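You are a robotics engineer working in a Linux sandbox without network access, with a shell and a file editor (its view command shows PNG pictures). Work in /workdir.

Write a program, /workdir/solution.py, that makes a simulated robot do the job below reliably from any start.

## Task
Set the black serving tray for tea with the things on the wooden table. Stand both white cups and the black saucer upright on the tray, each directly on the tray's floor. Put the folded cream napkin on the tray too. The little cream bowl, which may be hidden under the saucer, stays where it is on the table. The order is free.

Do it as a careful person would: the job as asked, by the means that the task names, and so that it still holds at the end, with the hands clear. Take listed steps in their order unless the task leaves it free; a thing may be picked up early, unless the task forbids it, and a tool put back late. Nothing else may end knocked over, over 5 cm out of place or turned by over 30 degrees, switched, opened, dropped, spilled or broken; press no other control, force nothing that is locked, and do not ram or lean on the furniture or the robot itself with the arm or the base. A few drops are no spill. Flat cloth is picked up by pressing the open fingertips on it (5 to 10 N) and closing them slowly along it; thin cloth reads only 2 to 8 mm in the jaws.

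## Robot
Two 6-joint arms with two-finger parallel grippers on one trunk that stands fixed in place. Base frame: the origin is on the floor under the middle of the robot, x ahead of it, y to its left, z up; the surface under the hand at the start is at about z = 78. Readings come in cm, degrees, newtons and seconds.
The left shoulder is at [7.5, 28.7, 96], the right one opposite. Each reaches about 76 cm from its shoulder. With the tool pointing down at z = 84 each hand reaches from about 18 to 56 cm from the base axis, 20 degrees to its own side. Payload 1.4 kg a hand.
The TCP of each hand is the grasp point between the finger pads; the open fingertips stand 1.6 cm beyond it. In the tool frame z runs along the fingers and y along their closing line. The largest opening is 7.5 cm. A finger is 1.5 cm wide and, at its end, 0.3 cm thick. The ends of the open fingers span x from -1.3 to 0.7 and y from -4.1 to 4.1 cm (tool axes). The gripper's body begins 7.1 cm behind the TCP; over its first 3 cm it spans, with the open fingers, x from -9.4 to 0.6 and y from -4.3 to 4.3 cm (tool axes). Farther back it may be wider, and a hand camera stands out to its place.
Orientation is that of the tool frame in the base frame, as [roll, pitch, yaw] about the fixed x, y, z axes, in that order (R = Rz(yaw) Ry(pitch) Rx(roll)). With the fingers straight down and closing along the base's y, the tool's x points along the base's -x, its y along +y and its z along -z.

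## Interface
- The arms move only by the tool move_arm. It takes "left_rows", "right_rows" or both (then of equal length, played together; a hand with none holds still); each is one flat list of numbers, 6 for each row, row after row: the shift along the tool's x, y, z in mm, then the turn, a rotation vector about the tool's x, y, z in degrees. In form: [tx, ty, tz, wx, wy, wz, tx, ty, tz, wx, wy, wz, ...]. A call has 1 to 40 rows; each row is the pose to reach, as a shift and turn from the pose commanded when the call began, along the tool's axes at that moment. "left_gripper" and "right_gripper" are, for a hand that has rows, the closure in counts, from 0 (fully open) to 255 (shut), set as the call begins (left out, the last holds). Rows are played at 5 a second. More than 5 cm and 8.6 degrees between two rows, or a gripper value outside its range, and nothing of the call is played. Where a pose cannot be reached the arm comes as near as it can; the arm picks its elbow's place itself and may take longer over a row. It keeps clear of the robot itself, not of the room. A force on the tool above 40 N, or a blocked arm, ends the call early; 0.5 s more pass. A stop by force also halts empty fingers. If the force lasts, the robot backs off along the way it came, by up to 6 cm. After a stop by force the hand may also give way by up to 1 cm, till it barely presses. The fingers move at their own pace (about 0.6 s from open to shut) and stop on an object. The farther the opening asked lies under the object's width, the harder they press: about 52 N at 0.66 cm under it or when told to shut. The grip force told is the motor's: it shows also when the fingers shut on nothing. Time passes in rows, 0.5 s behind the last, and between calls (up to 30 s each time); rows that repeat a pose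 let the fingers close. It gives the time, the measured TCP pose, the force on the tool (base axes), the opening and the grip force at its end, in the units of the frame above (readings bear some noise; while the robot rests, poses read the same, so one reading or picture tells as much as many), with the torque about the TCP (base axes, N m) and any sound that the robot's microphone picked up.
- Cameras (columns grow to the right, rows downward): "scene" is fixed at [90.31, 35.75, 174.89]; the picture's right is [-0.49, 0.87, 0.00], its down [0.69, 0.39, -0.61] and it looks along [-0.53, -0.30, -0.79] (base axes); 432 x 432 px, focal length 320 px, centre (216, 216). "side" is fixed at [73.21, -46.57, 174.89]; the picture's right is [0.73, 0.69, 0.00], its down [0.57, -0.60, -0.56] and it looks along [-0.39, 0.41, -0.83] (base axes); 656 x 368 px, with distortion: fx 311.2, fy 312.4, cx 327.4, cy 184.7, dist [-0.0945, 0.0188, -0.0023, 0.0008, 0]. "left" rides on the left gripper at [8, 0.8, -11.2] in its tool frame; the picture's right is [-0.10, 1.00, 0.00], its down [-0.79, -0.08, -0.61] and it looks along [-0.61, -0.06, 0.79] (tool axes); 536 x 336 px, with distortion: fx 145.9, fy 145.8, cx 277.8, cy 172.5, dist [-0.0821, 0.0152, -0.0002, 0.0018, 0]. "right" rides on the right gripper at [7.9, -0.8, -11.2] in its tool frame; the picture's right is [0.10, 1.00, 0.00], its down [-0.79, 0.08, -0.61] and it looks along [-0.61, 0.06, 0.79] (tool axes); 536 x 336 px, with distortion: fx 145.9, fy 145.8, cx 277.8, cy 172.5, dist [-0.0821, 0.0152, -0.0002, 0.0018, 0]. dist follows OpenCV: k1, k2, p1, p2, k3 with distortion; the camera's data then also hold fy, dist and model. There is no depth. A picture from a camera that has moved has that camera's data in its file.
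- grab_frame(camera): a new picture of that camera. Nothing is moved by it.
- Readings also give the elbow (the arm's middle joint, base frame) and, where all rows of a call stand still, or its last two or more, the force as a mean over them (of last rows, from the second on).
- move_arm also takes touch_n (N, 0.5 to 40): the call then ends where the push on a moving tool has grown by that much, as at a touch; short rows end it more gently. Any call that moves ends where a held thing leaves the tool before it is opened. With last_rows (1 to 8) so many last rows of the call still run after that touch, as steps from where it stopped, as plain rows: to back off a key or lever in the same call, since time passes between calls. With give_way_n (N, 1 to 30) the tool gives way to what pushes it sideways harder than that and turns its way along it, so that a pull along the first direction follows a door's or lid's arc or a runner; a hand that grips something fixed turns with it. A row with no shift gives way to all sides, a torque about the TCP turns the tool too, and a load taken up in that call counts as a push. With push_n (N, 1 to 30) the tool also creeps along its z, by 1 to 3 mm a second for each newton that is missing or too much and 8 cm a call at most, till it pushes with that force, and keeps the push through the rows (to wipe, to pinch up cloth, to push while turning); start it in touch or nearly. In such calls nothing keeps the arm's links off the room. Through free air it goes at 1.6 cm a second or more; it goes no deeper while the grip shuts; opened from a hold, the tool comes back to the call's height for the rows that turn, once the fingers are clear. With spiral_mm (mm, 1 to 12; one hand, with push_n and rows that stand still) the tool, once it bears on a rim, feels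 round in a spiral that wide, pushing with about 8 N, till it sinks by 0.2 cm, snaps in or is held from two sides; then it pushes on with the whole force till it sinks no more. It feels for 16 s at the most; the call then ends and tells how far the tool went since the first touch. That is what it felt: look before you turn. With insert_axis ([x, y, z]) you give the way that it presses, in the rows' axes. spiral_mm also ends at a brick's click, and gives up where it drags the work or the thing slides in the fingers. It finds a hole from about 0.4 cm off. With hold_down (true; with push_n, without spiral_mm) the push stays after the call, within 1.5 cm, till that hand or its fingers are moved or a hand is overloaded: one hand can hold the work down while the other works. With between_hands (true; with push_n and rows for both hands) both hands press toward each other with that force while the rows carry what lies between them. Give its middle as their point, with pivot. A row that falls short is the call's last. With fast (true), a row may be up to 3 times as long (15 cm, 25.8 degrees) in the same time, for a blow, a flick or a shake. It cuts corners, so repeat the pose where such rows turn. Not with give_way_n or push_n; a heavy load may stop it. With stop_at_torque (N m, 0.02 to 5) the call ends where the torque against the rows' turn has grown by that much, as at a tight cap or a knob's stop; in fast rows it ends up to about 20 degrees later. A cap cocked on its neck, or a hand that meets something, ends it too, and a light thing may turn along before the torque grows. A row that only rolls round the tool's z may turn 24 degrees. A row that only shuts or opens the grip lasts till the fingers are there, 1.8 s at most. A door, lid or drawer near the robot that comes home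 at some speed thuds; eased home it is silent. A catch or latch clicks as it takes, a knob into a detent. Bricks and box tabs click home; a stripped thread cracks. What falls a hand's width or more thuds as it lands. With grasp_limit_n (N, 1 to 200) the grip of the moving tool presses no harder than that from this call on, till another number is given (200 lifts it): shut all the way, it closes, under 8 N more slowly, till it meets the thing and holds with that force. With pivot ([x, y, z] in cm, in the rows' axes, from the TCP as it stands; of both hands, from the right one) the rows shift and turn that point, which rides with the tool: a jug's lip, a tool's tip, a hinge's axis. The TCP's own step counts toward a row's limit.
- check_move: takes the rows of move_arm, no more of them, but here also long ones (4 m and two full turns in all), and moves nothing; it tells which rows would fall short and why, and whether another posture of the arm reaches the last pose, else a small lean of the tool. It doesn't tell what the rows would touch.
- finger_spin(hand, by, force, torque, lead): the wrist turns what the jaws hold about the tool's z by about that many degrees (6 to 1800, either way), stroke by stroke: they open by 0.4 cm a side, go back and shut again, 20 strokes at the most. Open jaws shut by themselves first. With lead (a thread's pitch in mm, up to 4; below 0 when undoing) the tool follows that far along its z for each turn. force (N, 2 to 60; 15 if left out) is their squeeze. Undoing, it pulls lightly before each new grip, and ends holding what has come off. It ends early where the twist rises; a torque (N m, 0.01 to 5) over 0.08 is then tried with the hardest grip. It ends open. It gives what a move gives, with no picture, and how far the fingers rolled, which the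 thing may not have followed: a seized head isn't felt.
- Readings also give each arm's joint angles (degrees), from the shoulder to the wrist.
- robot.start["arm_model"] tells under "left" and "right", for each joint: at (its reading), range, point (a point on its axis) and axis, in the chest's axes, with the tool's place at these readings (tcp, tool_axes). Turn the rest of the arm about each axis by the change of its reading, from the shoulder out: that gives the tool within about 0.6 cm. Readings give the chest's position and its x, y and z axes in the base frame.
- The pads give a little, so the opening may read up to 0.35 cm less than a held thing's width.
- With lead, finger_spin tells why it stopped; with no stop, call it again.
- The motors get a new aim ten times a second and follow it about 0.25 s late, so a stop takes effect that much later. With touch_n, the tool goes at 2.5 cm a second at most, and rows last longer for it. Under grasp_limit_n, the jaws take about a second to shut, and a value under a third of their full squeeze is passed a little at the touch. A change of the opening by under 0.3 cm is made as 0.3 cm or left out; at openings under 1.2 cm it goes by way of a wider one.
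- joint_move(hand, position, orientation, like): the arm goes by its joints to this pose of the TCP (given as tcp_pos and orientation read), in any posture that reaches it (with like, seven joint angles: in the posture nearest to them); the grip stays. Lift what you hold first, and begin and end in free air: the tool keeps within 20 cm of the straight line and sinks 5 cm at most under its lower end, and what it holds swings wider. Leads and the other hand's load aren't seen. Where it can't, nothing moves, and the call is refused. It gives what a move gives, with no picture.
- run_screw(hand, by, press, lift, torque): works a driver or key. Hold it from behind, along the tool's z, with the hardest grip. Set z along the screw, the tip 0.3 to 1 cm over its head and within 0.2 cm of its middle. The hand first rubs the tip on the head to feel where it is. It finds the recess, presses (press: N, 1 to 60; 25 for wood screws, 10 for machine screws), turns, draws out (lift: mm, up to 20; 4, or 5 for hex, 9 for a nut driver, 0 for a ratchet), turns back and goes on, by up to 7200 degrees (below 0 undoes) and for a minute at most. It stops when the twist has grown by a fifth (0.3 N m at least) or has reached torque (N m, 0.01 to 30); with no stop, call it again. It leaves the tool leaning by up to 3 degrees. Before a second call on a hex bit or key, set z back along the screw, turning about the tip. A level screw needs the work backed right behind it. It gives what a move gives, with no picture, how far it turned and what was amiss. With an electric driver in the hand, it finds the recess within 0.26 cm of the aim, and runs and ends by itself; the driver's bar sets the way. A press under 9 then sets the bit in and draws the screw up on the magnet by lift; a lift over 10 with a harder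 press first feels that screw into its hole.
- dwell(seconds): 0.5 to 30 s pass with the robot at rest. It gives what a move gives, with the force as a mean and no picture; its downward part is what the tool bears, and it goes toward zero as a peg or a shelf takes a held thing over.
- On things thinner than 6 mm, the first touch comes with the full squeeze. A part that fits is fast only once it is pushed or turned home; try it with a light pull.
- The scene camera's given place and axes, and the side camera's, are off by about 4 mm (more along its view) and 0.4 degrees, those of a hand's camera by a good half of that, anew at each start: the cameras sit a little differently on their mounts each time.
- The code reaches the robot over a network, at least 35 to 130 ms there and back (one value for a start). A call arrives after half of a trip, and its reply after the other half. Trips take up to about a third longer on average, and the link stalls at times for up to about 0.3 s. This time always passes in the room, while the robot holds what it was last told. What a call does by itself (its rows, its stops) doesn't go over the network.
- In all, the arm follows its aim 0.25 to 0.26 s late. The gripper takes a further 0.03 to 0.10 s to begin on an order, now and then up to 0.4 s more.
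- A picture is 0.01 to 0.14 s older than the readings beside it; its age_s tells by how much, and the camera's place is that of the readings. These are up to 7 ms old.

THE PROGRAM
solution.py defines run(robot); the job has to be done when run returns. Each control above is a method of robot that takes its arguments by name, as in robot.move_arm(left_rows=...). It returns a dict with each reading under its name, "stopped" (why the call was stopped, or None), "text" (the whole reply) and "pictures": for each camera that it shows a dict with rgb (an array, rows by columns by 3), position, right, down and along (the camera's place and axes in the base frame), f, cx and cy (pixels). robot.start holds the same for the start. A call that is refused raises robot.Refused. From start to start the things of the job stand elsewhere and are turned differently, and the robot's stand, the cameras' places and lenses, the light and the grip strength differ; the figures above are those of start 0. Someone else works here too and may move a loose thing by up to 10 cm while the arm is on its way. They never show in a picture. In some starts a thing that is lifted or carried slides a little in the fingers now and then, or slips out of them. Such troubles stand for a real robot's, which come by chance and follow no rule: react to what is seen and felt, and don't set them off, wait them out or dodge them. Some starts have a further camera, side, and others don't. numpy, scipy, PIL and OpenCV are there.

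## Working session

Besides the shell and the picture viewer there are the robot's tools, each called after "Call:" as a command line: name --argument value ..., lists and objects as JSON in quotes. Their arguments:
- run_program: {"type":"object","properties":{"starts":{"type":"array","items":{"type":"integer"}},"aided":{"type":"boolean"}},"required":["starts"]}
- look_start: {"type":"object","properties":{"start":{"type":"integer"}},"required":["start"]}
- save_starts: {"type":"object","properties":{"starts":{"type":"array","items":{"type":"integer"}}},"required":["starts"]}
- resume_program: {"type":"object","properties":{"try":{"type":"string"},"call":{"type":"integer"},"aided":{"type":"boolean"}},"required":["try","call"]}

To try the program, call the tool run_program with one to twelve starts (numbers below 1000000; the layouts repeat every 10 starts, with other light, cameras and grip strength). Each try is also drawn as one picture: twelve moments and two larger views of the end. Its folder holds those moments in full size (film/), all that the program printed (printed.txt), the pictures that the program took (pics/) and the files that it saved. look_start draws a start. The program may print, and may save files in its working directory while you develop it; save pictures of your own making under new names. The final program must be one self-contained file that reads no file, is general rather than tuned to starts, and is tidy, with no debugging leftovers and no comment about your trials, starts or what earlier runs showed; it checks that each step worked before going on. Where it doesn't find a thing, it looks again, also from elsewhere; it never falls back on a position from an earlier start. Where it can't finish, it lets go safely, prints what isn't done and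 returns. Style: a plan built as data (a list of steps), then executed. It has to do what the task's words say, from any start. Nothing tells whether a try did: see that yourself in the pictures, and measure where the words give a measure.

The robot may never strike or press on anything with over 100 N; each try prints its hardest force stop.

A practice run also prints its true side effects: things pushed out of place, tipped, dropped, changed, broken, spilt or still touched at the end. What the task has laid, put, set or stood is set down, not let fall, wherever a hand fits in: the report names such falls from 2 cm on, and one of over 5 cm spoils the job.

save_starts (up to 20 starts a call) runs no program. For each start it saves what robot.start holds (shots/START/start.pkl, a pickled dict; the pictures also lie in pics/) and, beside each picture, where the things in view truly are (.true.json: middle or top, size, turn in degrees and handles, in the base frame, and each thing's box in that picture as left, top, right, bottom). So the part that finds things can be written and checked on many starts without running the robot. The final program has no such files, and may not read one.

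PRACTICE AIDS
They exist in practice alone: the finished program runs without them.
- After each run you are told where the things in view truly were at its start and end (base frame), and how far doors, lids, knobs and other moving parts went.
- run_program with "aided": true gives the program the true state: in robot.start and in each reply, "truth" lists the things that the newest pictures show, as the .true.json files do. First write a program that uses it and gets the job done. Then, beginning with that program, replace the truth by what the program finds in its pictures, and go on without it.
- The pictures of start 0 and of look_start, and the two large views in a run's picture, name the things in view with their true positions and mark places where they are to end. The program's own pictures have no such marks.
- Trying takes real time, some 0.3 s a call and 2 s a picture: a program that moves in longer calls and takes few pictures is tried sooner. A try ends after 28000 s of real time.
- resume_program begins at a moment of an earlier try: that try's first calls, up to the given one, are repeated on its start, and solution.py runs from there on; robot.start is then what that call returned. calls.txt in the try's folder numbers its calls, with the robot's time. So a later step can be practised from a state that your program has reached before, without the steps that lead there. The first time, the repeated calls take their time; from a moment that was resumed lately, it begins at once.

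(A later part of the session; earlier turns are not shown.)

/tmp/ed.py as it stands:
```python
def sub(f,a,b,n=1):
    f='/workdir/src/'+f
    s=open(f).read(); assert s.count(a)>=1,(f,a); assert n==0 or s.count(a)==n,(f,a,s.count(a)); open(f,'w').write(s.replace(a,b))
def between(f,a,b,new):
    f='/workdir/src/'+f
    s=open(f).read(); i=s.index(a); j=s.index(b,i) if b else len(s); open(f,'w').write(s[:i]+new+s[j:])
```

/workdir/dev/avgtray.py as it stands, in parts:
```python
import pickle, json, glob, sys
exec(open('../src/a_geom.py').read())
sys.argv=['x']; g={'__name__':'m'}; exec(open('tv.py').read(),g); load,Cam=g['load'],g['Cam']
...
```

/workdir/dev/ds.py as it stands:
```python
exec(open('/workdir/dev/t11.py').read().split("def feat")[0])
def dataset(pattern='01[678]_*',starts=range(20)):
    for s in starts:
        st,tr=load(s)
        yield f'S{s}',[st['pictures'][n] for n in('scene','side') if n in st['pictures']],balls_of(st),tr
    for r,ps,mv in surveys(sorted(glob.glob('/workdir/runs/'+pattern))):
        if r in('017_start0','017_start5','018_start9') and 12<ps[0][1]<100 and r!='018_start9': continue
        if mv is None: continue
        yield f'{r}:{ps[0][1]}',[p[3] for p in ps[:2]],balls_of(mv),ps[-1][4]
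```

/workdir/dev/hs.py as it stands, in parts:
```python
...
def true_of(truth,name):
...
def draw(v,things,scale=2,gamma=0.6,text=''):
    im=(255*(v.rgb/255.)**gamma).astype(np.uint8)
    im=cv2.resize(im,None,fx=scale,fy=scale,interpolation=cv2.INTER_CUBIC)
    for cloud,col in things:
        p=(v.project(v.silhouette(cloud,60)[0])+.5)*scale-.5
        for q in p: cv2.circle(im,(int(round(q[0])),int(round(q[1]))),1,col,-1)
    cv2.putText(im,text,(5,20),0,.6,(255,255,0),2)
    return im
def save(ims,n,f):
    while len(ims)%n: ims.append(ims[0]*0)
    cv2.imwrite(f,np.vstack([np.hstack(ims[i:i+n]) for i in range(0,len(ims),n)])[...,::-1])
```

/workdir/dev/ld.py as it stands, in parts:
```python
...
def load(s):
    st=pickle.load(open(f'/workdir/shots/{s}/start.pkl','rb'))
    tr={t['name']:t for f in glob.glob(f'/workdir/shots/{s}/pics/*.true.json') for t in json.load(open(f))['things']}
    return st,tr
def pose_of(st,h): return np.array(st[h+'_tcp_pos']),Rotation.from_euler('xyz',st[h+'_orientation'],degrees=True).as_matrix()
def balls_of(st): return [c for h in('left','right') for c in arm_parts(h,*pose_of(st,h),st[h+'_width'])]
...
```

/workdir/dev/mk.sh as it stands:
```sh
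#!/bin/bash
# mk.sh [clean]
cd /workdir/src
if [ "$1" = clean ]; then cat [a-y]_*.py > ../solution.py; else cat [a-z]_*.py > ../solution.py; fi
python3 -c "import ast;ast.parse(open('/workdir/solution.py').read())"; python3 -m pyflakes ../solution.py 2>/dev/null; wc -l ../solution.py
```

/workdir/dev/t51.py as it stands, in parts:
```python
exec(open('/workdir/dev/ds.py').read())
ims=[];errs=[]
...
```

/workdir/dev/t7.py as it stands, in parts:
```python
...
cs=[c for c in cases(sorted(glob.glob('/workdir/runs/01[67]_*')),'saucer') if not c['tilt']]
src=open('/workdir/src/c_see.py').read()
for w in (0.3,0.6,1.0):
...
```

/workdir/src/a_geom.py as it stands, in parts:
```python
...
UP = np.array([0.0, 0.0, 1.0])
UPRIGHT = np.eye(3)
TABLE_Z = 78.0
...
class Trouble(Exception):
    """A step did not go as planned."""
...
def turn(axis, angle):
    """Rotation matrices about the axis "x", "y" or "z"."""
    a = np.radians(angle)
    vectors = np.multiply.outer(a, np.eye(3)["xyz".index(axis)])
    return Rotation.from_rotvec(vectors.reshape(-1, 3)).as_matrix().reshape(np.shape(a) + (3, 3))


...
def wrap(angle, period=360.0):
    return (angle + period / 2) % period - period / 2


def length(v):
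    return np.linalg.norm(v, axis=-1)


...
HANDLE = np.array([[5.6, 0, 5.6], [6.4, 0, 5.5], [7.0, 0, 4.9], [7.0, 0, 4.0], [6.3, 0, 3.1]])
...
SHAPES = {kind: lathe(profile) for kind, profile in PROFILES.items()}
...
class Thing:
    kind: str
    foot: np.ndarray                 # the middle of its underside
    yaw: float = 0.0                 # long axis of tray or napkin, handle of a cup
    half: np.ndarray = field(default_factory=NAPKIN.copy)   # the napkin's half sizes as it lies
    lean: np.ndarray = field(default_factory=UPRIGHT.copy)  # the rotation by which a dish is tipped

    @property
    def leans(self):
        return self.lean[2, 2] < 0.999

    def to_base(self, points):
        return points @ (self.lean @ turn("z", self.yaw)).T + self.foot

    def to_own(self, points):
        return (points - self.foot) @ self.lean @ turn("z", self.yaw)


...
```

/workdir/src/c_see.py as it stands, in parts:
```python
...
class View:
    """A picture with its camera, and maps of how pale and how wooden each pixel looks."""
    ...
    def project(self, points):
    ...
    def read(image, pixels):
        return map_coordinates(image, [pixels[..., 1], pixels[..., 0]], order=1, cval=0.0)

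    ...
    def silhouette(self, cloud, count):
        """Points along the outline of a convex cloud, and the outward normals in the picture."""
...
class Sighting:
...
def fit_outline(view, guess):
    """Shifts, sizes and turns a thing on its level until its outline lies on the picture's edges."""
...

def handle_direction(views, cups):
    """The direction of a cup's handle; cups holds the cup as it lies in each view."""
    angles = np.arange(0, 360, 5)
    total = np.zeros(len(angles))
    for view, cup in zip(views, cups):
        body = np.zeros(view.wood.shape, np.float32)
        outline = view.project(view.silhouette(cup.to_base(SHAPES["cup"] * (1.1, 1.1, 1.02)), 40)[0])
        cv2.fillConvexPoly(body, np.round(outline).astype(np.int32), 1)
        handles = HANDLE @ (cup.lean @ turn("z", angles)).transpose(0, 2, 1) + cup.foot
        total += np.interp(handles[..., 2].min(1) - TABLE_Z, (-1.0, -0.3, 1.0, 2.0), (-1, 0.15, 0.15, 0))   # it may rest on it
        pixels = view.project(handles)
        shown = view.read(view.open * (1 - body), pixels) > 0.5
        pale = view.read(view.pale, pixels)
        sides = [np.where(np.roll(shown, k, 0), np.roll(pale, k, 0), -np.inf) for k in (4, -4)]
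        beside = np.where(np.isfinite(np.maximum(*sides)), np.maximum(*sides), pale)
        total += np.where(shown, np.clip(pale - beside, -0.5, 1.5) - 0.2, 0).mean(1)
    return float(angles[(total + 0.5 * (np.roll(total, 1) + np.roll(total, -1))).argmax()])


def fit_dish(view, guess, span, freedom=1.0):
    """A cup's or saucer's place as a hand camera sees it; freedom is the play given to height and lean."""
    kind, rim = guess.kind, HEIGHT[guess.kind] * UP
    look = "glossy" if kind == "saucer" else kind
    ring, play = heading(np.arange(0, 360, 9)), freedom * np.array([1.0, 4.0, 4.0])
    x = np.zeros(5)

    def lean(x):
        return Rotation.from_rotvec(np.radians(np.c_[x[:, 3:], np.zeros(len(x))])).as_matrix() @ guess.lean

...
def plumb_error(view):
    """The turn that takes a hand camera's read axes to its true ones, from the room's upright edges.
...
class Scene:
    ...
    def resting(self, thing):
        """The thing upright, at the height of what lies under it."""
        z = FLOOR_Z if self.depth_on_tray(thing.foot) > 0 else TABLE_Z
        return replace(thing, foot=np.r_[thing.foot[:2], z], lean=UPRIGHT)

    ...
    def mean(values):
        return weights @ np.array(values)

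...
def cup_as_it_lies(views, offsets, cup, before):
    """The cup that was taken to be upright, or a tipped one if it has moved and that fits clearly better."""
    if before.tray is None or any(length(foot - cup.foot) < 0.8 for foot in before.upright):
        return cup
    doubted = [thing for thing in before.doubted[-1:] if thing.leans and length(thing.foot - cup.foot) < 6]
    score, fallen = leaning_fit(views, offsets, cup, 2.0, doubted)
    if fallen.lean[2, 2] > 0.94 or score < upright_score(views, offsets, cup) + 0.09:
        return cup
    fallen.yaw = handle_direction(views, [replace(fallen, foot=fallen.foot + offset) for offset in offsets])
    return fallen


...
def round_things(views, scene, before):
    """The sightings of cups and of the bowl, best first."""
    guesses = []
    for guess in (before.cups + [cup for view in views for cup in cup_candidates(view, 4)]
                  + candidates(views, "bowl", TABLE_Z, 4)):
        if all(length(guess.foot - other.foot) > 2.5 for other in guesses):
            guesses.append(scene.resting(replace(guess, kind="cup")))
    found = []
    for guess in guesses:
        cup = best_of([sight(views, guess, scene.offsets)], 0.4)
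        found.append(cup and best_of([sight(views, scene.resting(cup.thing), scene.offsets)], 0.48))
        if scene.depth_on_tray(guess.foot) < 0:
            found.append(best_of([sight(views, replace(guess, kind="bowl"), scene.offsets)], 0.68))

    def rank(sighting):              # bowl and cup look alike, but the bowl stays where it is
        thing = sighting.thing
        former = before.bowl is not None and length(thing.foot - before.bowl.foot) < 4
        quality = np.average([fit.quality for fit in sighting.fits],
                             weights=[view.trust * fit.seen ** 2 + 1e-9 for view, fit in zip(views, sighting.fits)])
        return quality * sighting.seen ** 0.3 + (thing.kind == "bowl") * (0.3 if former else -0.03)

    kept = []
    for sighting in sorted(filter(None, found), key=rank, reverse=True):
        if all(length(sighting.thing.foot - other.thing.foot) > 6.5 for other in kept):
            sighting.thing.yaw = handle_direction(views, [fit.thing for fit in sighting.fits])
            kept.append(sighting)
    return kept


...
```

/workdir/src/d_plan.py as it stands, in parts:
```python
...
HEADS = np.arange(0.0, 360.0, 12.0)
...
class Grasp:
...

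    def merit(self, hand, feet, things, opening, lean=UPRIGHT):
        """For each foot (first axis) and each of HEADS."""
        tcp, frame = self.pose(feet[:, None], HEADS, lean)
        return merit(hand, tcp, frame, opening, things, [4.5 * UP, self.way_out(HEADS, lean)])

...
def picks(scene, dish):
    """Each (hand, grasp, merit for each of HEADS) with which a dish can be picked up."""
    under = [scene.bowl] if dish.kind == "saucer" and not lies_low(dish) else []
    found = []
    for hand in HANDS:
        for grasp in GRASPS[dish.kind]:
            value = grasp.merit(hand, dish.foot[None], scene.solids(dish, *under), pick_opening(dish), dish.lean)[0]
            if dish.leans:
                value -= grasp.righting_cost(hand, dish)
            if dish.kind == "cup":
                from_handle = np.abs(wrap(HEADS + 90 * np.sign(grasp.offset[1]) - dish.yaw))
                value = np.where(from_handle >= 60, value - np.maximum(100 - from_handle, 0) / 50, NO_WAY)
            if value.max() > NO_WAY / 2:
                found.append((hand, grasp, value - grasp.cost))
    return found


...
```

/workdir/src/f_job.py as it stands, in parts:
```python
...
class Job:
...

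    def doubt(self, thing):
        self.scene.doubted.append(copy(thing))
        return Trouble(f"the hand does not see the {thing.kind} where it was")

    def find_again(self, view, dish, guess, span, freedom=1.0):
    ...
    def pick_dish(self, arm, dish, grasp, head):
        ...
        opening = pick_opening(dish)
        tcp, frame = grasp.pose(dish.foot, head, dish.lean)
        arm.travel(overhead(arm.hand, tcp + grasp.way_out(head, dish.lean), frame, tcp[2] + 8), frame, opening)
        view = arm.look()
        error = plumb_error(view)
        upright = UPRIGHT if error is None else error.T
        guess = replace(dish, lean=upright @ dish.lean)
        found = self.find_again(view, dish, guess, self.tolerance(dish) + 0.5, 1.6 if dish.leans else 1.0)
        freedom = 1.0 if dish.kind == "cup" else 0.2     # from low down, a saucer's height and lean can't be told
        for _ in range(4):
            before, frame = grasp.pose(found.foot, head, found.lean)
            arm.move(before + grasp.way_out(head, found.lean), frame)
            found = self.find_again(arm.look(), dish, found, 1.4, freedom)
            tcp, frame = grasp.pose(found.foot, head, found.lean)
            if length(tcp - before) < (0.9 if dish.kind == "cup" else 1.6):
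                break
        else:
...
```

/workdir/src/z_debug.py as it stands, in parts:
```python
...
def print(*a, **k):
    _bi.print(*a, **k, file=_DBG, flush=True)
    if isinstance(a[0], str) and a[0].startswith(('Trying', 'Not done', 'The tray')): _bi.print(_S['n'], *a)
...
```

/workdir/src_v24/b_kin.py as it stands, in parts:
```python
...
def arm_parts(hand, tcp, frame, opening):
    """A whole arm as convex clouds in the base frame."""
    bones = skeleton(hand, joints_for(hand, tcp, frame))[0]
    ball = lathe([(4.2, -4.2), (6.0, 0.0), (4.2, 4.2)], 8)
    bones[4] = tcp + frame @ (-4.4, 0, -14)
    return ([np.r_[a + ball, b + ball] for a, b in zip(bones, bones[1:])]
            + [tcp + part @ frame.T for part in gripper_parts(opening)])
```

View /workdir/pics/m1.png

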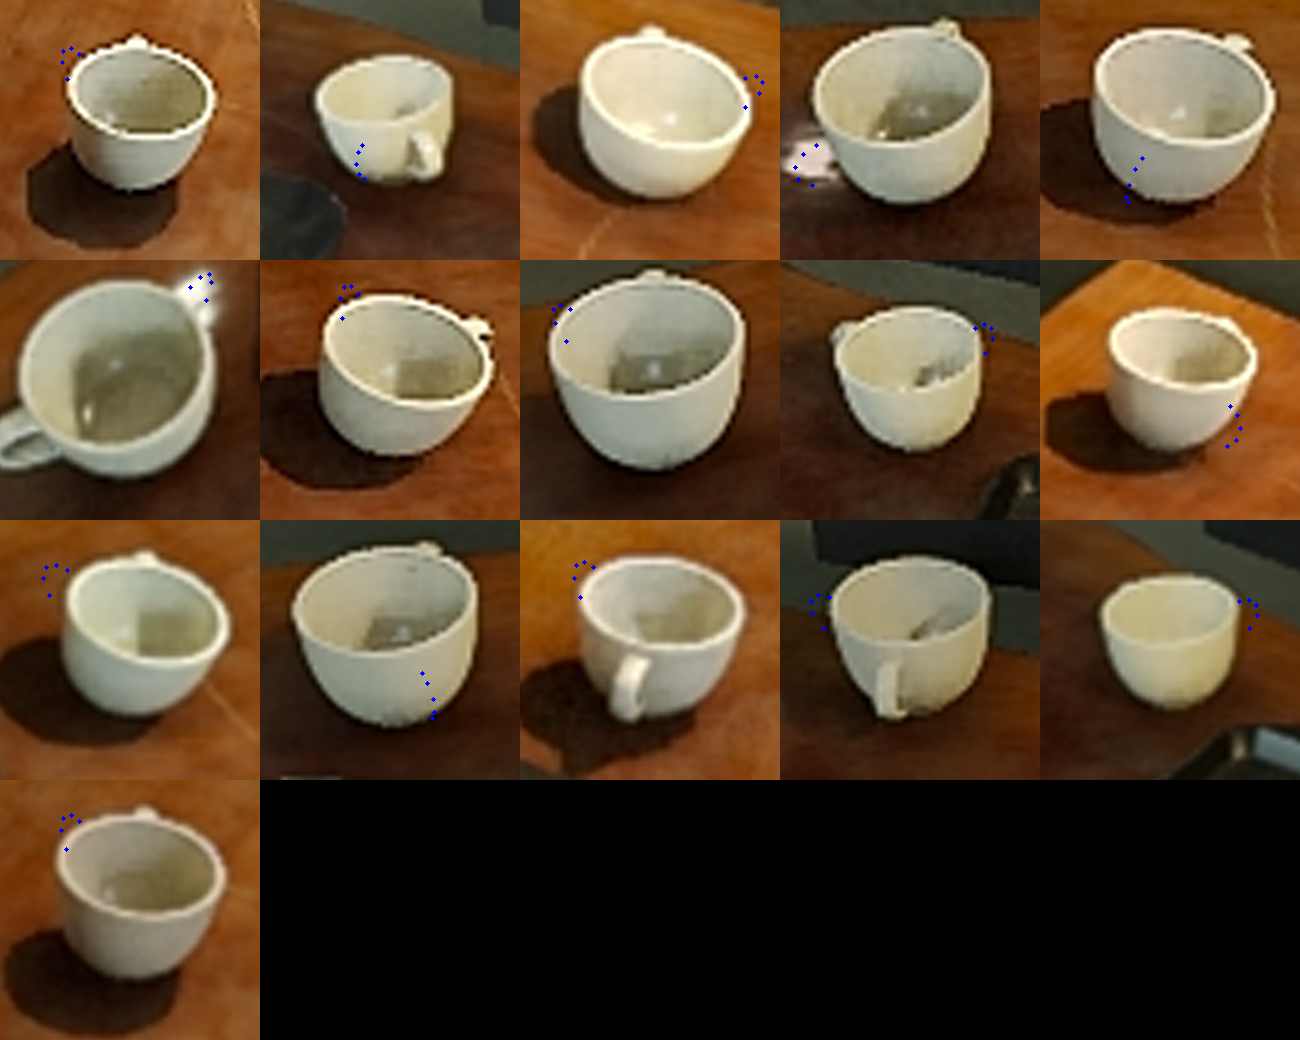

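```bash
cd /workdir/dev; cat > t52.py <<'E'
exec(open('/workdir/dev/ds.py').read())
import multiprocessing as mp
def job(r):
    L=pickle.load(open(f'{r}/log.pkl','rb')); mv=None; out=[]; sv=None; first=False
    for e in L:
        if e[0]=='move': mv=e[2]
        if e[0]=='pic':
            pic=e
            if e[2]=='scene' and 'survey' in e[5]: sv=(e,mv); first=True
        if e[0]=='dish' and e[2]=='cup' and first and sv[1]:
            first=False; h=pic[2]; tcp,fr=pose_of(mv,h)
            ts=[t for t in (true_of(pic[4],n) for n in ('large cup','small cup')) if t]
            t=min(ts,key=lambda t:length(t[0]-e[3]))
            if t[2]>2 or length(t[0]-e[3])>3: continue
            hv=View(pic[3],arm_parts(h,tcp,fr,mv[h+'_width'])[-5:-1])
            err=plumb_error(hv); up=UPRIGHT if err is None else err.T
            f=fit_dish(hv,Thing('cup',e[3],lean=up),3.5)
            if f.quality<0.39: continue
            v=View(sv[0][3],balls_of(sv[1])); c=fit_outline(v,fit_outline(v,Thing('cup',t[0])).thing).thing
            out.append((r.split('/')[-1],e[1],v,c,hv,f.thing,t[1]))
    return out
if __name__=='__main__':
    runs=[r for p in ('019','020','021','037','038','031','030') for r in sorted(glob.glob(f'/workdir/runs/{p}_*'))]
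    with mp.Pool(2) as p: R=sum(p.map(job,runs,1),[])
    pickle.dump(R,open('/tmp/t52.pkl','wb')); print(len(R))
E
export OMP_NUM_THREADS=1 OPENBLAS_NUM_THREADS=1; time python3 t52.py
cat > t53.py <<'E'
exec(open('/workdir/dev/ds.py').read())
R=pickle.load(open('/tmp/t52.pkl','rb')); ims=[]; E=[]
for r,n,v,c,hv,f,y in R:
    e=[wrap(handle_direction(a,b)-y) for a,b in (([v],[c]),([hv],[f]),([v,hv],[c,f]))]; E.append(np.abs(e))
    if np.abs(e).max()>30:
        print(r,n,np.round(e))
        im=draw(hv,[],scale=2,gamma=0.9)
        for yy,col in ((y,(0,255,0)),(y+e[1],(255,0,0))):
            for p in (hv.project(replace(f,yaw=yy).to_base(HANDLE))+.5)*2: cv2.circle(im,(int(p[0]),int(p[1])),2,col,-1)
        m=(hv.project(f.foot+4*UP)*2).astype(int)+300
        ims.append(np.pad(im,((300,300),(300,300),(0,0)))[m[1]-130:m[1]+130,m[0]-130:m[0]+130].copy())
E=np.array(E); print(len(E),[(E>k).sum(0) for k in (15,30,45,60)])
save(ims[:20],5,'/workdir/pics/m1.png')
E
python3 t53.py
```

```text
146
019_start11 58 [-91.  54.  54.]
019_start12 69 [  2. 142.   2.]
019_start8 91 [ 0. 75.  0.]
020_start20 92 [-160.    0.    0.]
020_start20 103 [-68.   2.   2.]
020_start21 62 [ 54. 144.  54.]
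020_start24 121 [  2. -43.   7.]
020_start26 85 [-158.    2.    2.]
020_start27 73 [  2. -53.   2.]
020_start28 84 [31.  1.  1.]
020_start28 104 [ 0. 75.  0.]
021_start31 61 [-1. 54. -1.]
021_start32 62 [-34. -29. -34.]
021_start32 81 [  2. 142.   2.]
021_start33 101 [-117.   48.   48.]
021_start35 76 [128.   3.   3.]
021_start37 100 [  1. 176.   1.]
021_start38 91 [ 0. 85.  0.]
037_start200 96 [  1. -64.   1.]
037_start201 61 [ -1. 149.  -1.]
037_start208 100 [   0. -125.    0.]
037_start214 98 [ 2. 72.  2.]
038_start20 70 [-160.   80.   80.]
038_start224 104 [ 2. 82.  2.]
038_start225 78 [36. 81.  1.]
038_start227 67 [-118.    2.    2.]
038_start228 65 [-60.   0.   0.]
038_start228 81 [   0. -120.    0.]
038_start34 80 [ 2. 72.  2.]
031_start50 41 [ -1. -71.  -1.]
031_start51 7 [54. -1. -1.]
031_start55 74 [  1. 136.   1.]
031_start55 94 [ -1. -96.  -1.]
031_start56 6 [47.  2.  2.]
031_start58 41 [125.  80. -30.]
146 [array([20, 33,  7]), array([16, 25,  5]), array([13, 24,  4]), array([ 9, 20,  1])]
real	0m34.695s
user	0m58.975s
sys	0m5.606s
```

View /workdir/pics/m1.png

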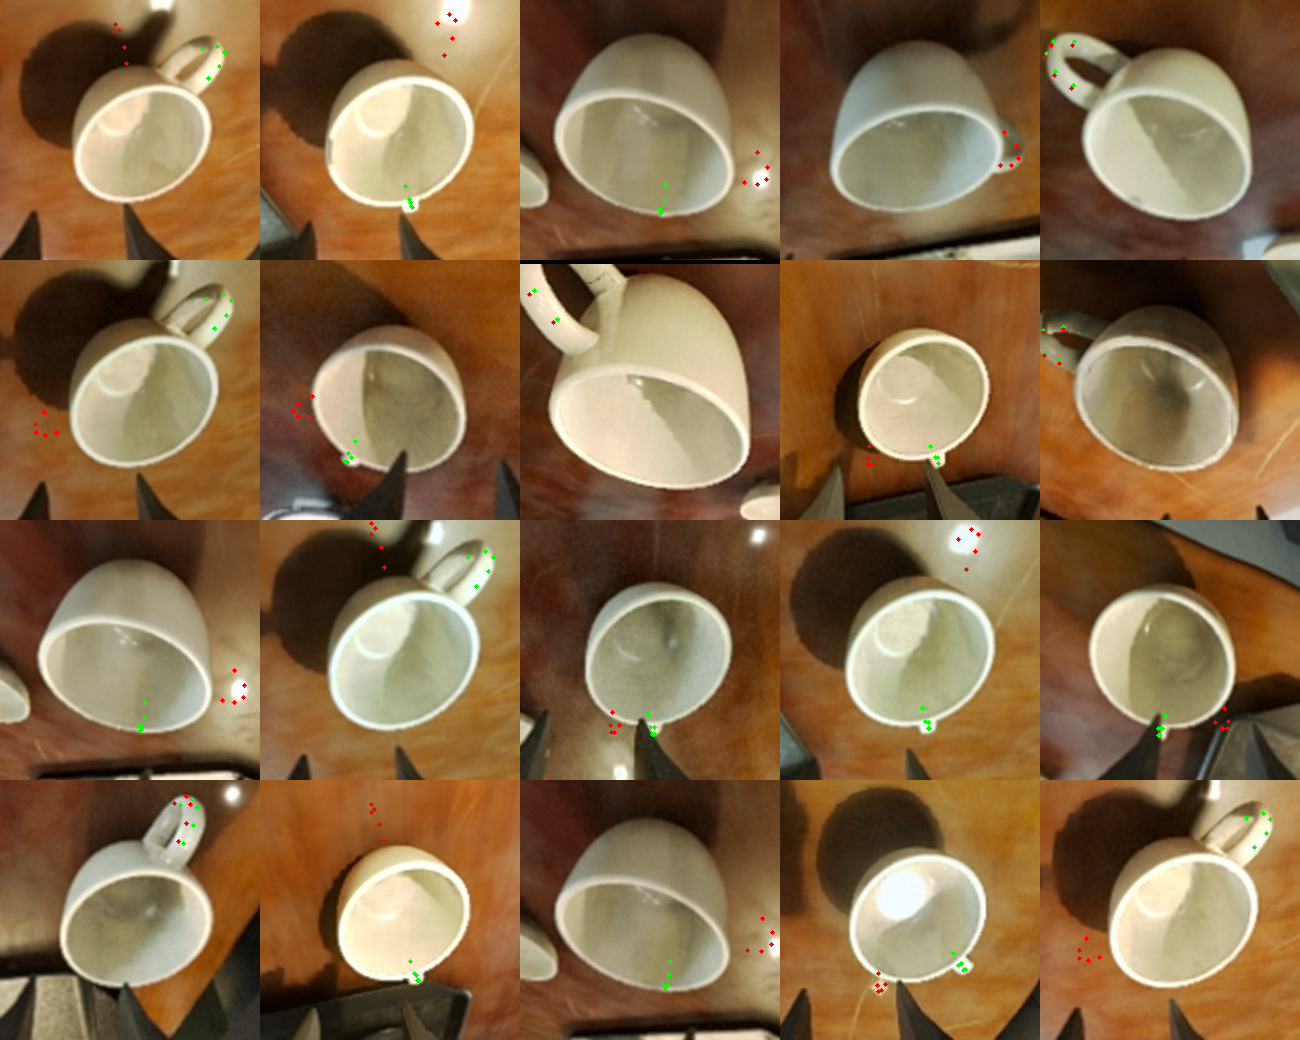

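```bash
cd /workdir/dev; cat > t54.py <<'E'
exec(open('/workdir/dev/ds.py').read())
import os
if not os.path.exists('/tmp/t54.pkl'):
    S=[]
    for s in list(range(20))+list(range(1000,1100)):
        st,tr=load(s); vs=[View(st['pictures'][k],balls_of(st)) for k in('scene','side')]
        for n in ('large cup','small cup'):
            t=true_of(tr,n); S.append((vs,[fit_outline(v,fit_outline(v,Thing('cup',t[0])).thing).thing for v in vs],t[1]))
    pickle.dump(S,open('/tmp/t54.pkl','wb'))
S=pickle.load(open('/tmp/t54.pkl','rb')); R=pickle.load(open('/tmp/t52.pkl','rb'))
A=np.arange(0,360,5)
def clues(view,cup,grow=1.1,k=4,pen=.2,cap=1.5,norm=0,front=0,H=HANDLE):
    body=np.zeros(view.wood.shape,np.float32)
    outline=view.project(view.silhouette(cup.to_base(SHAPES["cup"]*(grow,grow,1.02)),40)[0])
    cv2.fillConvexPoly(body,np.round(outline*8).astype(np.int32),1,shift=3)
    handles=H@(cup.lean@turn("z",A)).transpose(0,2,1)+cup.foot
    pixels=view.project(handles); shown=view.read(view.open*(1-body),pixels)>.5
    pale=view.read(view.pale,pixels)
    sides=[np.where(np.roll(shown,j,0),np.roll(pale,j,0),-np.inf) for j in(k,-k)]
    beside=np.where(np.isfinite(np.maximum(*sides)),np.maximum(*sides),pale)
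    v=np.where(shown,np.clip(pale-beside,-.5,cap)-pen,0)
    t=v.sum(1)/np.maximum(shown.sum(1),1)**norm/len(H)**(1-norm)
    if front:
        near=((handles-cup.foot)[...,:2]@(view.place-cup.foot)[:2]>0)&~shown
        l=view.read(view.light,pixels); e=np.abs(2*l-np.roll(l,2,0)-np.roll(l,-2,0))
        t=t+front*np.where(near,np.minimum(e,1)-.15,0).mean(1)
    return t
def best(t): return A[(t+.5*(np.roll(t,1)+np.roll(t,-1))).argmax()]
def ev(**kw):
    E1=[];E2=[]
    for vs,cs,y in S:
        a,b=(clues(v,c,**kw) for v,c in zip(vs,cs)); E1.append([abs(wrap(best(t)-y)) for t in(a,b,a+b)])
    for r,n,v,c,hv,f,y in R:
        a,b=clues(v,c,**kw),clues(hv,f,**kw); E2.append([abs(wrap(best(t)-y)) for t in(a,b,a+b)])
    E1=np.array(E1);E2=np.array(E2); print(kw,(E1>20).sum(0),(E1>45).sum(0),'|',(E2>20).sum(0),(E2>45).sum(0))
if __name__=='__main__':
    ev()
    for kw in (dict(grow=1.05),dict(grow=1.02),dict(norm=.5),dict(grow=1.05,norm=.5),dict(grow=1.05,norm=.5,cap=1),dict(grow=1.05,norm=.5,pen=.35),dict(grow=1.05,norm=.5,front=.5),dict(grow=1.05,norm=.5,front=1),dict(grow=1.05,norm=.5,front=1,k=3),dict(grow=1.05,norm=.5,front=1,k=3,cap=1),dict(grow=1.05,norm=1,front=1,k=3,cap=1),dict(front=1)): ev(**kw)
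E
export OMP_NUM_THREADS=1 OPENBLAS_NUM_THREADS=1; time python3 t54.py
```

```text
{} [20 27  1] [16 18  0] | [19 34  8] [ 9 29  4]
{'grow': 1.05} [22 21  1] [18 13  1] | [19 29  7] [12 23  3]
{'grow': 1.02} [17 18  0] [14 10  0] | [16 29  8] [11 22  2]
{'norm': 0.5} [29 25  1] [26 18  0] | [23 27  7] [13 22  3]
{'grow': 1.05, 'norm': 0.5} [33 27  2] [29 20  2] | [25 23  7] [17 18  2]
{'grow': 1.05, 'norm': 0.5, 'cap': 1} [52 47  7] [48 38  6] | [28 30 10] [21 25  5]
{'grow': 1.05, 'norm': 0.5, 'pen': 0.35} [38 32  3] [34 25  2] | [26 22  6] [17 16  2]
{'grow': 1.05, 'norm': 0.5, 'front': 0.5} [34 27  3] [28 22  3] | [25 23  7] [16 18  3]
{'grow': 1.05, 'norm': 0.5, 'front': 1} [35 36  4] [30 33  4] | [28 23 10] [20 18  4]
{'grow': 1.05, 'norm': 0.5, 'front': 1, 'k': 3} [42 58 12] [39 54 11] | [31 21  8] [25 14  3]
{'grow': 1.05, 'norm': 0.5, 'front': 1, 'k': 3, 'cap': 1} [58 74 15] [55 70 14] | [38 24 12] [32 16  6]
{'grow': 1.05, 'norm': 1, 'front': 1, 'k': 3, 'cap': 1} [73 85 24] [67 80 21] | [48 25 15] [39 16  9]
{'front': 1} [21 28  7] [20 27  7] | [21 34  9] [16 29  5]
real	0m52.708s
user	0m47.918s
sys	0m2.865s
```

```bash
cd /workdir; python3 - <<'E'
exec(open('/tmp/ed.py').read())
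between('c_see.py','def handle_direction(views, cups):','def fit_dish(','''def find_handle(cup, views, as_seen):
    """Adds what the views show of a cup's handle to its clues, and turns it the likeliest way.

    as_seen holds the cup as it lies in each view."""
    angles = np.arange(0, 360, 5)
    for view, seen in zip(views, as_seen):
        body = np.zeros(view.wood.shape, np.float32)
        outline = view.project(view.silhouette(seen.to_base(1.02 * SHAPES["cup"]), 40)[0])
        cv2.fillConvexPoly(body, np.round(8 * outline).astype(np.int32), 1, shift=3)
        handles = HANDLE @ (seen.lean @ turn("z", angles)).transpose(0, 2, 1) + seen.foot
        pixels = view.project(handles)
        shown = view.read(view.open * (1 - body), pixels) > 0.5
        pale = view.read(view.pale, pixels)
        sides = np.maximum(*[np.where(np.roll(shown, k, 0), np.roll(pale, k, 0), -np.inf) for k in (4, -4)])
        beside = np.where(np.isfinite(sides), sides, pale)
        cup.clues = cup.clues + np.where(shown, np.clip(pale - beside, -0.5, 1.5) - 0.2, 0).mean(1)
        if cup.leans:                # it may rest on its handle
            cup.clues += np.interp(handles[..., 2].min(1) - TABLE_Z, (-1.0, -0.3, 1.0, 2.0), (-1, 0.15, 0.15, 0))
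    cup.yaw = float(angles[(2 * cup.clues + np.roll(cup.clues, 1) + np.roll(cup.clues, -1)).argmax()])


''')
sub('c_see.py','''            sighting.thing.yaw = handle_direction(views, [fit.thing for fit in sighting.fits])
            kept.append(sighting)
''','''            cup = sighting.thing
            cup.clues = next((t.clues for t in before.doubted[::-1] if length(t.foot - cup.foot) < 1.0 and not t.leans), 0.0)
            find_handle(cup, views, [fit.thing for fit in sighting.fits])
            kept.append(sighting)
''')
sub('c_see.py','''    fallen.yaw = handle_direction(views, [replace(fallen, foot=fallen.foot + offset) for offset in offsets])
''','''    fallen.clues = 0.0
    find_handle(fallen, views, [replace(fallen, foot=fallen.foot + offset) for offset in offsets])
''')
sub('a_geom.py','''    lean: np.ndarray = field(default_factory=UPRIGHT.copy)  # the rotation by which a dish is tipped
''','''    lean: np.ndarray = field(default_factory=UPRIGHT.copy)  # the rotation by which a dish is tipped
    clues: object = 0.0              # for each direction, what speaks for a cup's handle being there
''')
sub('d_plan.py','''                from_handle = np.abs(wrap(HEADS + 90 * np.sign(grasp.offset[1]) - dish.yaw))
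''','''                from_handle = grasp.from_handle(dish, HEADS)
''')
sub('d_plan.py','''    def merit(self, hand, feet, things, opening, lean=UPRIGHT):''','''    def from_handle(self, cup, head):
        return np.abs(wrap(head + 90 * np.sign(self.offset[1]) - cup.yaw))

    def merit(self, hand, feet, things, opening, lean=UPRIGHT):''')
sub('f_job.py','''        freedom = 1.0 if dish.kind == "cup" else 0.2 ''','''        if dish.kind == "cup" and not dish.leans:
            find_handle(dish, [view], [found])
            if grasp.from_handle(dish, head) < 45:
                raise self.doubt(dish, "sees the cup's handle in its way")
        freedom = 1.0 if dish.kind == "cup" else 0.2 ''')
sub('f_job.py','''    def doubt(self, thing):
        self.scene.doubted.append(copy(thing))
        return Trouble(f"the hand does not see the {thing.kind} where it was")
''','''    def doubt(self, thing, words=None):
        self.scene.doubted.append(copy(thing))
        return Trouble(words or f"the hand does not see the {thing.kind} where it was")
''')
sub('f_job.py','''"sees the cup's handle in its way"''','''"the cup's handle is in the way"''')
E
grep -n "handle_direction" src/* dev/*.py | cut -c1-100
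```

```text
dev/solution_v24.py:407:def handle_direction(views, cups):
dev/solution_v24.py:604:            sighting.thing.yaw = handle_direction(views, [fit.thing for fit 
dev/t1.py:11:                if kind=='cup': f.thing.yaw=handle_direction([v],[f.thing])
dev/t51.py:9:        y=handle_direction([v],[f]); e=wrap(y-t[1]); errs.append(abs(e))
dev/t53.py:4:    e=[wrap(handle_direction(a,b)-y) for a,b in (([v],[c]),([hv],[f]),([v,hv],[c,f]))];
```

```bash
cd /workdir; python3 - <<'E'
exec(open('/tmp/ed.py').read())
sub('c_see.py','''            cup = sighting.thing
            cup.clues = next((t.clues for t in before.doubted[::-1] if length(t.foot - cup.foot) < 1.0 and not t.leans), 0.0)
            find_handle(cup, views, [fit.thing for fit in sighting.fits])
            kept.append(sighting)
''','''            find_handle(sighting.thing, views, [fit.thing for fit in sighting.fits])
            kept.append(sighting)
''')
sub('c_see.py','''    """The cup that was taken to be upright, or a tipped one if it has moved and that fits clearly better."""
''','''    """The cup that was taken to be upright, or a tipped one if it has moved and that fits clearly better."""
    for known in before.doubted:     # a hand may have seen more of its handle
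        if known.kind == "cup" and not known.leans and length(known.foot - cup.foot) < 0.8:
            cup = replace(cup, yaw=known.yaw, clues=known.clues)
''')
sub('c_see.py','''    for guess in (before.cups + [cup''','''    for guess in (before.cups + [cup''')
sub('c_see.py','''scene.resting(replace(guess, kind="cup"))''','''scene.resting(Thing("cup", guess.foot))''')
E
dev/mk.sh; cd dev; export OMP_NUM_THREADS=1 OPENBLAS_NUM_THREADS=1; (time python3 t22.py '03[178]_*' '02[12]_*') > /tmp/t22.out 2>&1; cat /tmp/t22.out | cut -c1-220
```

```text
1760 ../solution.py
Still running in the background as job /tmp/bash_jobs.1000/e06b0a4666c5 (pid 11049).
```

```bash
cat /tmp/t22.out | cut -c1-230
```

```text
278
031_start51:21 1 off [-0.74  0.23] 4.9s small cup [-1.84  1.2  -2.3 ]
031_start51:21 2 off [-0.58 -0.05] 9.6s [small cup [ 1.16  1.33 -1.22] tilt 0 seen 22 handle err 8.6]
031_start51:40 1 off [-0.7   0.26] 4.7s small cup [-1.88  1.17 -2.3 ]
031_start51:40 2 off [-0.46 -0.11] 9.1s [small cup [-0.52  0.86 -0.99] tilt 0 seen 22 handle err 1.0]
031_start52:27 1 off [-0.6  0.5] 4.0s [large cup [-1.07 -0.69 -1.52] tilt 48 seen 65 handle err 11.7] [small cup [-0.97 -1.15  0.3 ] tilt 0 seen 35 handle err 3.0]
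031_start52:27 2 off [-0.45  0.35] 9.3s [large cup [0.13 0.57 0.07] tilt 48 seen 46 handle err 0.4]
031_start52:49 1 off [-0.61  0.49] 4.8s [large cup [-1.06 -0.69 -1.52] tilt 48 seen 65 handle err 11.7]
031_start52:49 2 off [-0.4   0.35] 10.0s [large cup [0.02 0.58 0.07] tilt 48 seen 46 handle err 0.4]
031_start55:28 1 off [-0.51 -0.51] 4.2s small cup [-1.87  0.59 -2.3 ]
031_start55:28 2 off [-0.59 -0.38] 7.7s small cup [-0.69  1.87 -2.3 ]
031_start55:48 1 off [-0.52 -0.51] 3.9s small cup [-1.87  0.59 -2.3 ]
031_start55:48 2 off [-0.61 -0.34] 8.9s small cup [-0.68  1.83 -2.3 ]
031_start56:18 1 off [-0.74  0.13] 4.4s [large cup [ 1.26  1.36 -0.23] tilt 46 seen 40 handle err 8.5]
031_start56:18 2 off [-0.8   0.11] 8.2s [large cup [ 2.76 -0.67  1.24] tilt 46 seen 47 handle err 13.8]
031_start56:37 1 off [-0.74  0.12] 4.1s [large cup [ 1.24  1.34 -0.23] tilt 46 seen 40 handle err 8.5]
031_start56:37 2 off [-0.77  0.13] 8.5s [large cup [ 2.74 -0.69  1.24] tilt 46 seen 47 handle err 13.8]
037_start204:124 2 off [ 0.39 -0.66] 6.7s napkin [-1.93  0.63  0.3 ]
037_start205:111 1 off [ 0.11 -0.22] 3.7s large cup [10.67  2.88  0.  ]
037_start214:73 2 off [ 0.28 -0.01] 7.8s napkin [-2.06  0.38  0.3 ]
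038_start20:3 1 off [ 1.9  -1.32] 1.6s saucer [-2.01  0.79  0.  ] napkin [-1.98  0.98  0.  ] large cup [-2.58  0.86  0.  ] small cup [-1.67  0.35  0.  ]
038_start20:3 2 off [ 1.9  -1.32] 1.5s saucer [-2.01  0.79  0.  ] napkin [-1.98  0.98  0.  ] large cup [-2.58  0.86  0.  ] small cup [-1.67  0.35  0.  ]
038_start20:23 1 off [ 1.93 -1.35] 3.8s saucer [-2.06  0.94  0.  ] napkin [-1.96  1.    0.  ] large cup [-2.62  0.88  0.  ] small cup [-1.69  0.4   0.  ]
038_start20:23 2 off [ 1.93 -1.35] 3.9s saucer [-2.06  0.94  0.  ] napkin [-1.96  1.    0.  ] large cup [-2.62  0.88  0.  ] small cup [-1.69  0.4   0.  ]
038_start20:33 1 off [ 1.93 -1.33] 3.8s saucer [-2.45  1.02  0.  ] napkin [-2.02  0.99  0.  ] large cup [-2.61  0.88  0.  ] small cup [-1.68  0.38  0.  ]
038_start20:33 2 off [ 1.93 -1.33] 4.0s saucer [-2.45  1.02  0.  ] napkin [-2.02  0.99  0.  ] large cup [-2.61  0.88  0.  ] small cup [-1.68  0.38  0.  ]
038_start20:67 1 off [ 1.93 -1.25] 3.7s saucer [-2.14  0.56  0.  ] napkin [-2.4   0.59  0.3 ] large cup [-2.63  0.8   0.  ] small cup [-1.69  0.3   0.  ]
038_start20:67 2 off [ 1.93 -1.25] 4.0s saucer [-2.14  0.56  0.  ] napkin [-2.4   0.59  0.3 ] large cup [-2.63  0.8   0.  ] small cup [-1.69  0.3   0.  ]
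038_start20:76 1 off [ 1.92 -1.32] 3.9s saucer [-2.12  0.54  0.  ] napkin [-2.38  0.66  0.3 ] large cup [-2.61  0.76  0.  ] small cup [-1.67  0.37  0.  ]
038_start20:76 2 off [ 1.92 -1.32] 3.9s saucer [-2.12  0.54  0.  ] napkin [-2.38  0.66  0.3 ] large cup [-2.61  0.76  0.  ] small cup [-1.67  0.37  0.  ]
038_start224:67 1 off [-0.26  1.09] 4.5s napkin [-2.87  1.39  0.3 ]
038_start224:67 2 off [-0.26  1.09] 4.7s napkin [-2.87  1.39  0.3 ]
038_start224:118 1 off [-0.04  0.94] 4.1s napkin [-2.85  1.01  0.3 ]
038_start224:118 2 off [-0.04  0.94] 4.4s napkin [-2.85  1.01  0.3 ]
038_start225:110 1 off [-0.33  0.02] 3.9s large cup [18.09 15.15  0.  ]
038_start225:110 2 off [-0.33  0.02] 3.7s large cup [18.09 15.15  0.  ]
038_start227:76 1 off [-0.67  0.3 ] 3.3s [small cup [ -7.35 -63.68   0.3 ] tilt 60 seen 0 handle err 61.8]
038_start227:76 2 off [-0.67  0.3 ] 3.6s [small cup [ -7.35 -63.68   0.3 ] tilt 60 seen 0 handle err 61.8]
038_start227:105 1 off [-0.63  0.32] 3.6s [small cup [ 0.03 -0.1   0.26] tilt 60 seen 57 handle err 0.4]
038_start227:105 2 off [-0.63  0.32] 3.7s [small cup [ 0.03 -0.1   0.26] tilt 60 seen 57 handle err 0.4]
038_start34:94 1 off [-0.17  0.3 ] 3.7s [saucer [-0.28 -1.02  0.44] tilt 0 seen 8] [large cup [ 8.25 10.33 -0.39] tilt 0 seen 40 handle err 20.1]
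038_start34:94 2 off [-0.17  0.3 ] 3.5s [saucer [-0.28 -1.02  0.44] tilt 0 seen 8] [large cup [ 8.25 10.33 -0.39] tilt 0 seen 40 handle err 20.1]
038_start34:103 1 off [-0.23  0.1 ] 3.2s large cup [28.26 32.84 -0.3 ]
038_start34:103 2 off [-0.23  0.1 ] 3.3s large cup [28.26 32.84 -0.3 ]
038_start34:134 1 off [-0.19  0.27] 3.3s large cup [21.47 11.87  0.  ]
038_start34:134 2 off [-0.19  0.27] 3.3s large cup [21.47 11.87  0.  ]
021_start23:105 1 off [-0.39  0.65] 3.7s [large cup [ 0.03  0.47 -0.28] tilt 32 seen 32 handle err 1.9]
021_start23:105 2 off [-0.06  0.42] 7.2s [large cup [ 0.14  0.52 -0.28] tilt 32 seen 32 handle err 2.0]
021_start23:124 1 off [-0.42  0.6 ] 3.5s [large cup [ 0.76 -1.43 -0.21] tilt 32 seen 55 handle err 8.4]
021_start23:124 2 off [-0.08  0.48] 6.7s [large cup [ 0.17  0.56 -0.23] tilt 32 seen 30 handle err 2.0]
021_start24:93 1 off [-0.08 -0.88] 3.5s napkin [-1.93 -1.41  0.3 ] large cup [-1.3  -0.97  0.  ]
021_start24:111 1 off [-0.11 -0.89] 3.7s napkin [-1.93 -1.5   0.3 ]
021_start32:3 1 off [0.93 0.01] 1.7s saucer [0.69 1.39 0.  ]
021_start36:108 1 off [-0.66 -0.81] 3.6s napkin [-3.87  0.21  0.3 ]
021_start36:108 2 off [-0.16 -0.4 ] 6.8s napkin [-2.1   0.15  0.3 ]
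022_start40:21 1 off [-0.75  0.51] 3.7s [saucer [ 0.36 -0.18  0.19] tilt 18 seen 19]
022_start40:21 2 off [-0.42  0.25] 7.1s [saucer [ 0.47 -0.17  0.19] tilt 18 seen 19]
022_start41:19 1 off [-0.26 -0.17] 3.7s [saucer [-0.56 -0.07 -1.02] tilt 14 seen 11]
022_start41:19 2 off [ 0.39 -0.12] 7.1s [saucer [-0.5  -0.38 -0.85] tilt 14 seen 14]
022_start42:20 1 off [0.17 0.16] 4.1s [saucer [0.57 0.33 0.2 ] tilt 9 seen 8]
022_start42:20 2 off [-0.08 -0.07] 8.1s [saucer [0.22 0.1  0.2 ] tilt 9 seen 8]
022_start42:48 1 off [0.08 0.05] 3.9s [saucer [ 0.03 -0.15 -0.25] tilt 16 seen 14]
022_start42:48 2 off [-0.11 -0.21] 7.6s [saucer [ 0.21  0.16 -0.26] tilt 16 seen 13]
022_start43:22 1 off [ 0.62 -0.37] 3.8s [saucer [-0.05  0.31 -0.03] tilt 16 seen 17]
022_start43:22 2 off [ 0.5  -0.46] 7.3s [saucer [-0.17 -0.04 -0.25] tilt 16 seen 14]
022_start44:21 1 off [ 0.51 -0.57] 3.8s [saucer [-0.35  0.07 -0.15] tilt 14 seen 14]
022_start44:21 2 off [ 0.42 -0.64] 7.1s [saucer [-0.32  0.15 -0.32] tilt 14 seen 11]
022_start45:22 1 off [ 0.76 -0.9 ] 3.6s [saucer [0.26 0.04 0.19] tilt 22 seen 22]
022_start45:22 2 off [ 0.54 -0.97] 7.5s [saucer [0.21 0.16 0.15] tilt 22 seen 21]
022_start46:21 1 off [1.63 0.02] 3.9s [saucer [-0.89 -0.06 -0.94] tilt 13 seen 11]
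022_start46:21 2 off [0.95 0.25] 7.8s [saucer [-0.42 -0.3  -0.75] tilt 13 seen 14]
022_start47:36 1 off [-0.17 -0.85] 3.8s [small cup [-0.54  0.05  0.18] tilt 44 seen 40 handle err 0.9]
022_start47:36 2 off [-0.01 -0.36] 7.9s [small cup [-0.5  -0.09  0.18] tilt 44 seen 40 handle err 0.9]
022_start47:51 1 off [-0.17 -0.81] 3.9s [small cup [-0.52  0.12  0.18] tilt 44 seen 40 handle err 0.9]
022_start47:51 2 off [ 0.   -0.36] 7.7s [small cup [-0.5  -0.03  0.18] tilt 44 seen 40 handle err 0.9]
022_start47:69 1 off [-0.18 -0.82] 4.2s [small cup [-0.53  0.11  0.18] tilt 44 seen 40 handle err 0.9]
022_start47:69 2 off [-0.   -0.45] 8.2s [small cup [-0.53  0.03  0.18] tilt 44 seen 40 handle err 0.9]

real	22m32.499s
user	43m56.542s
sys	0m7.557s
```

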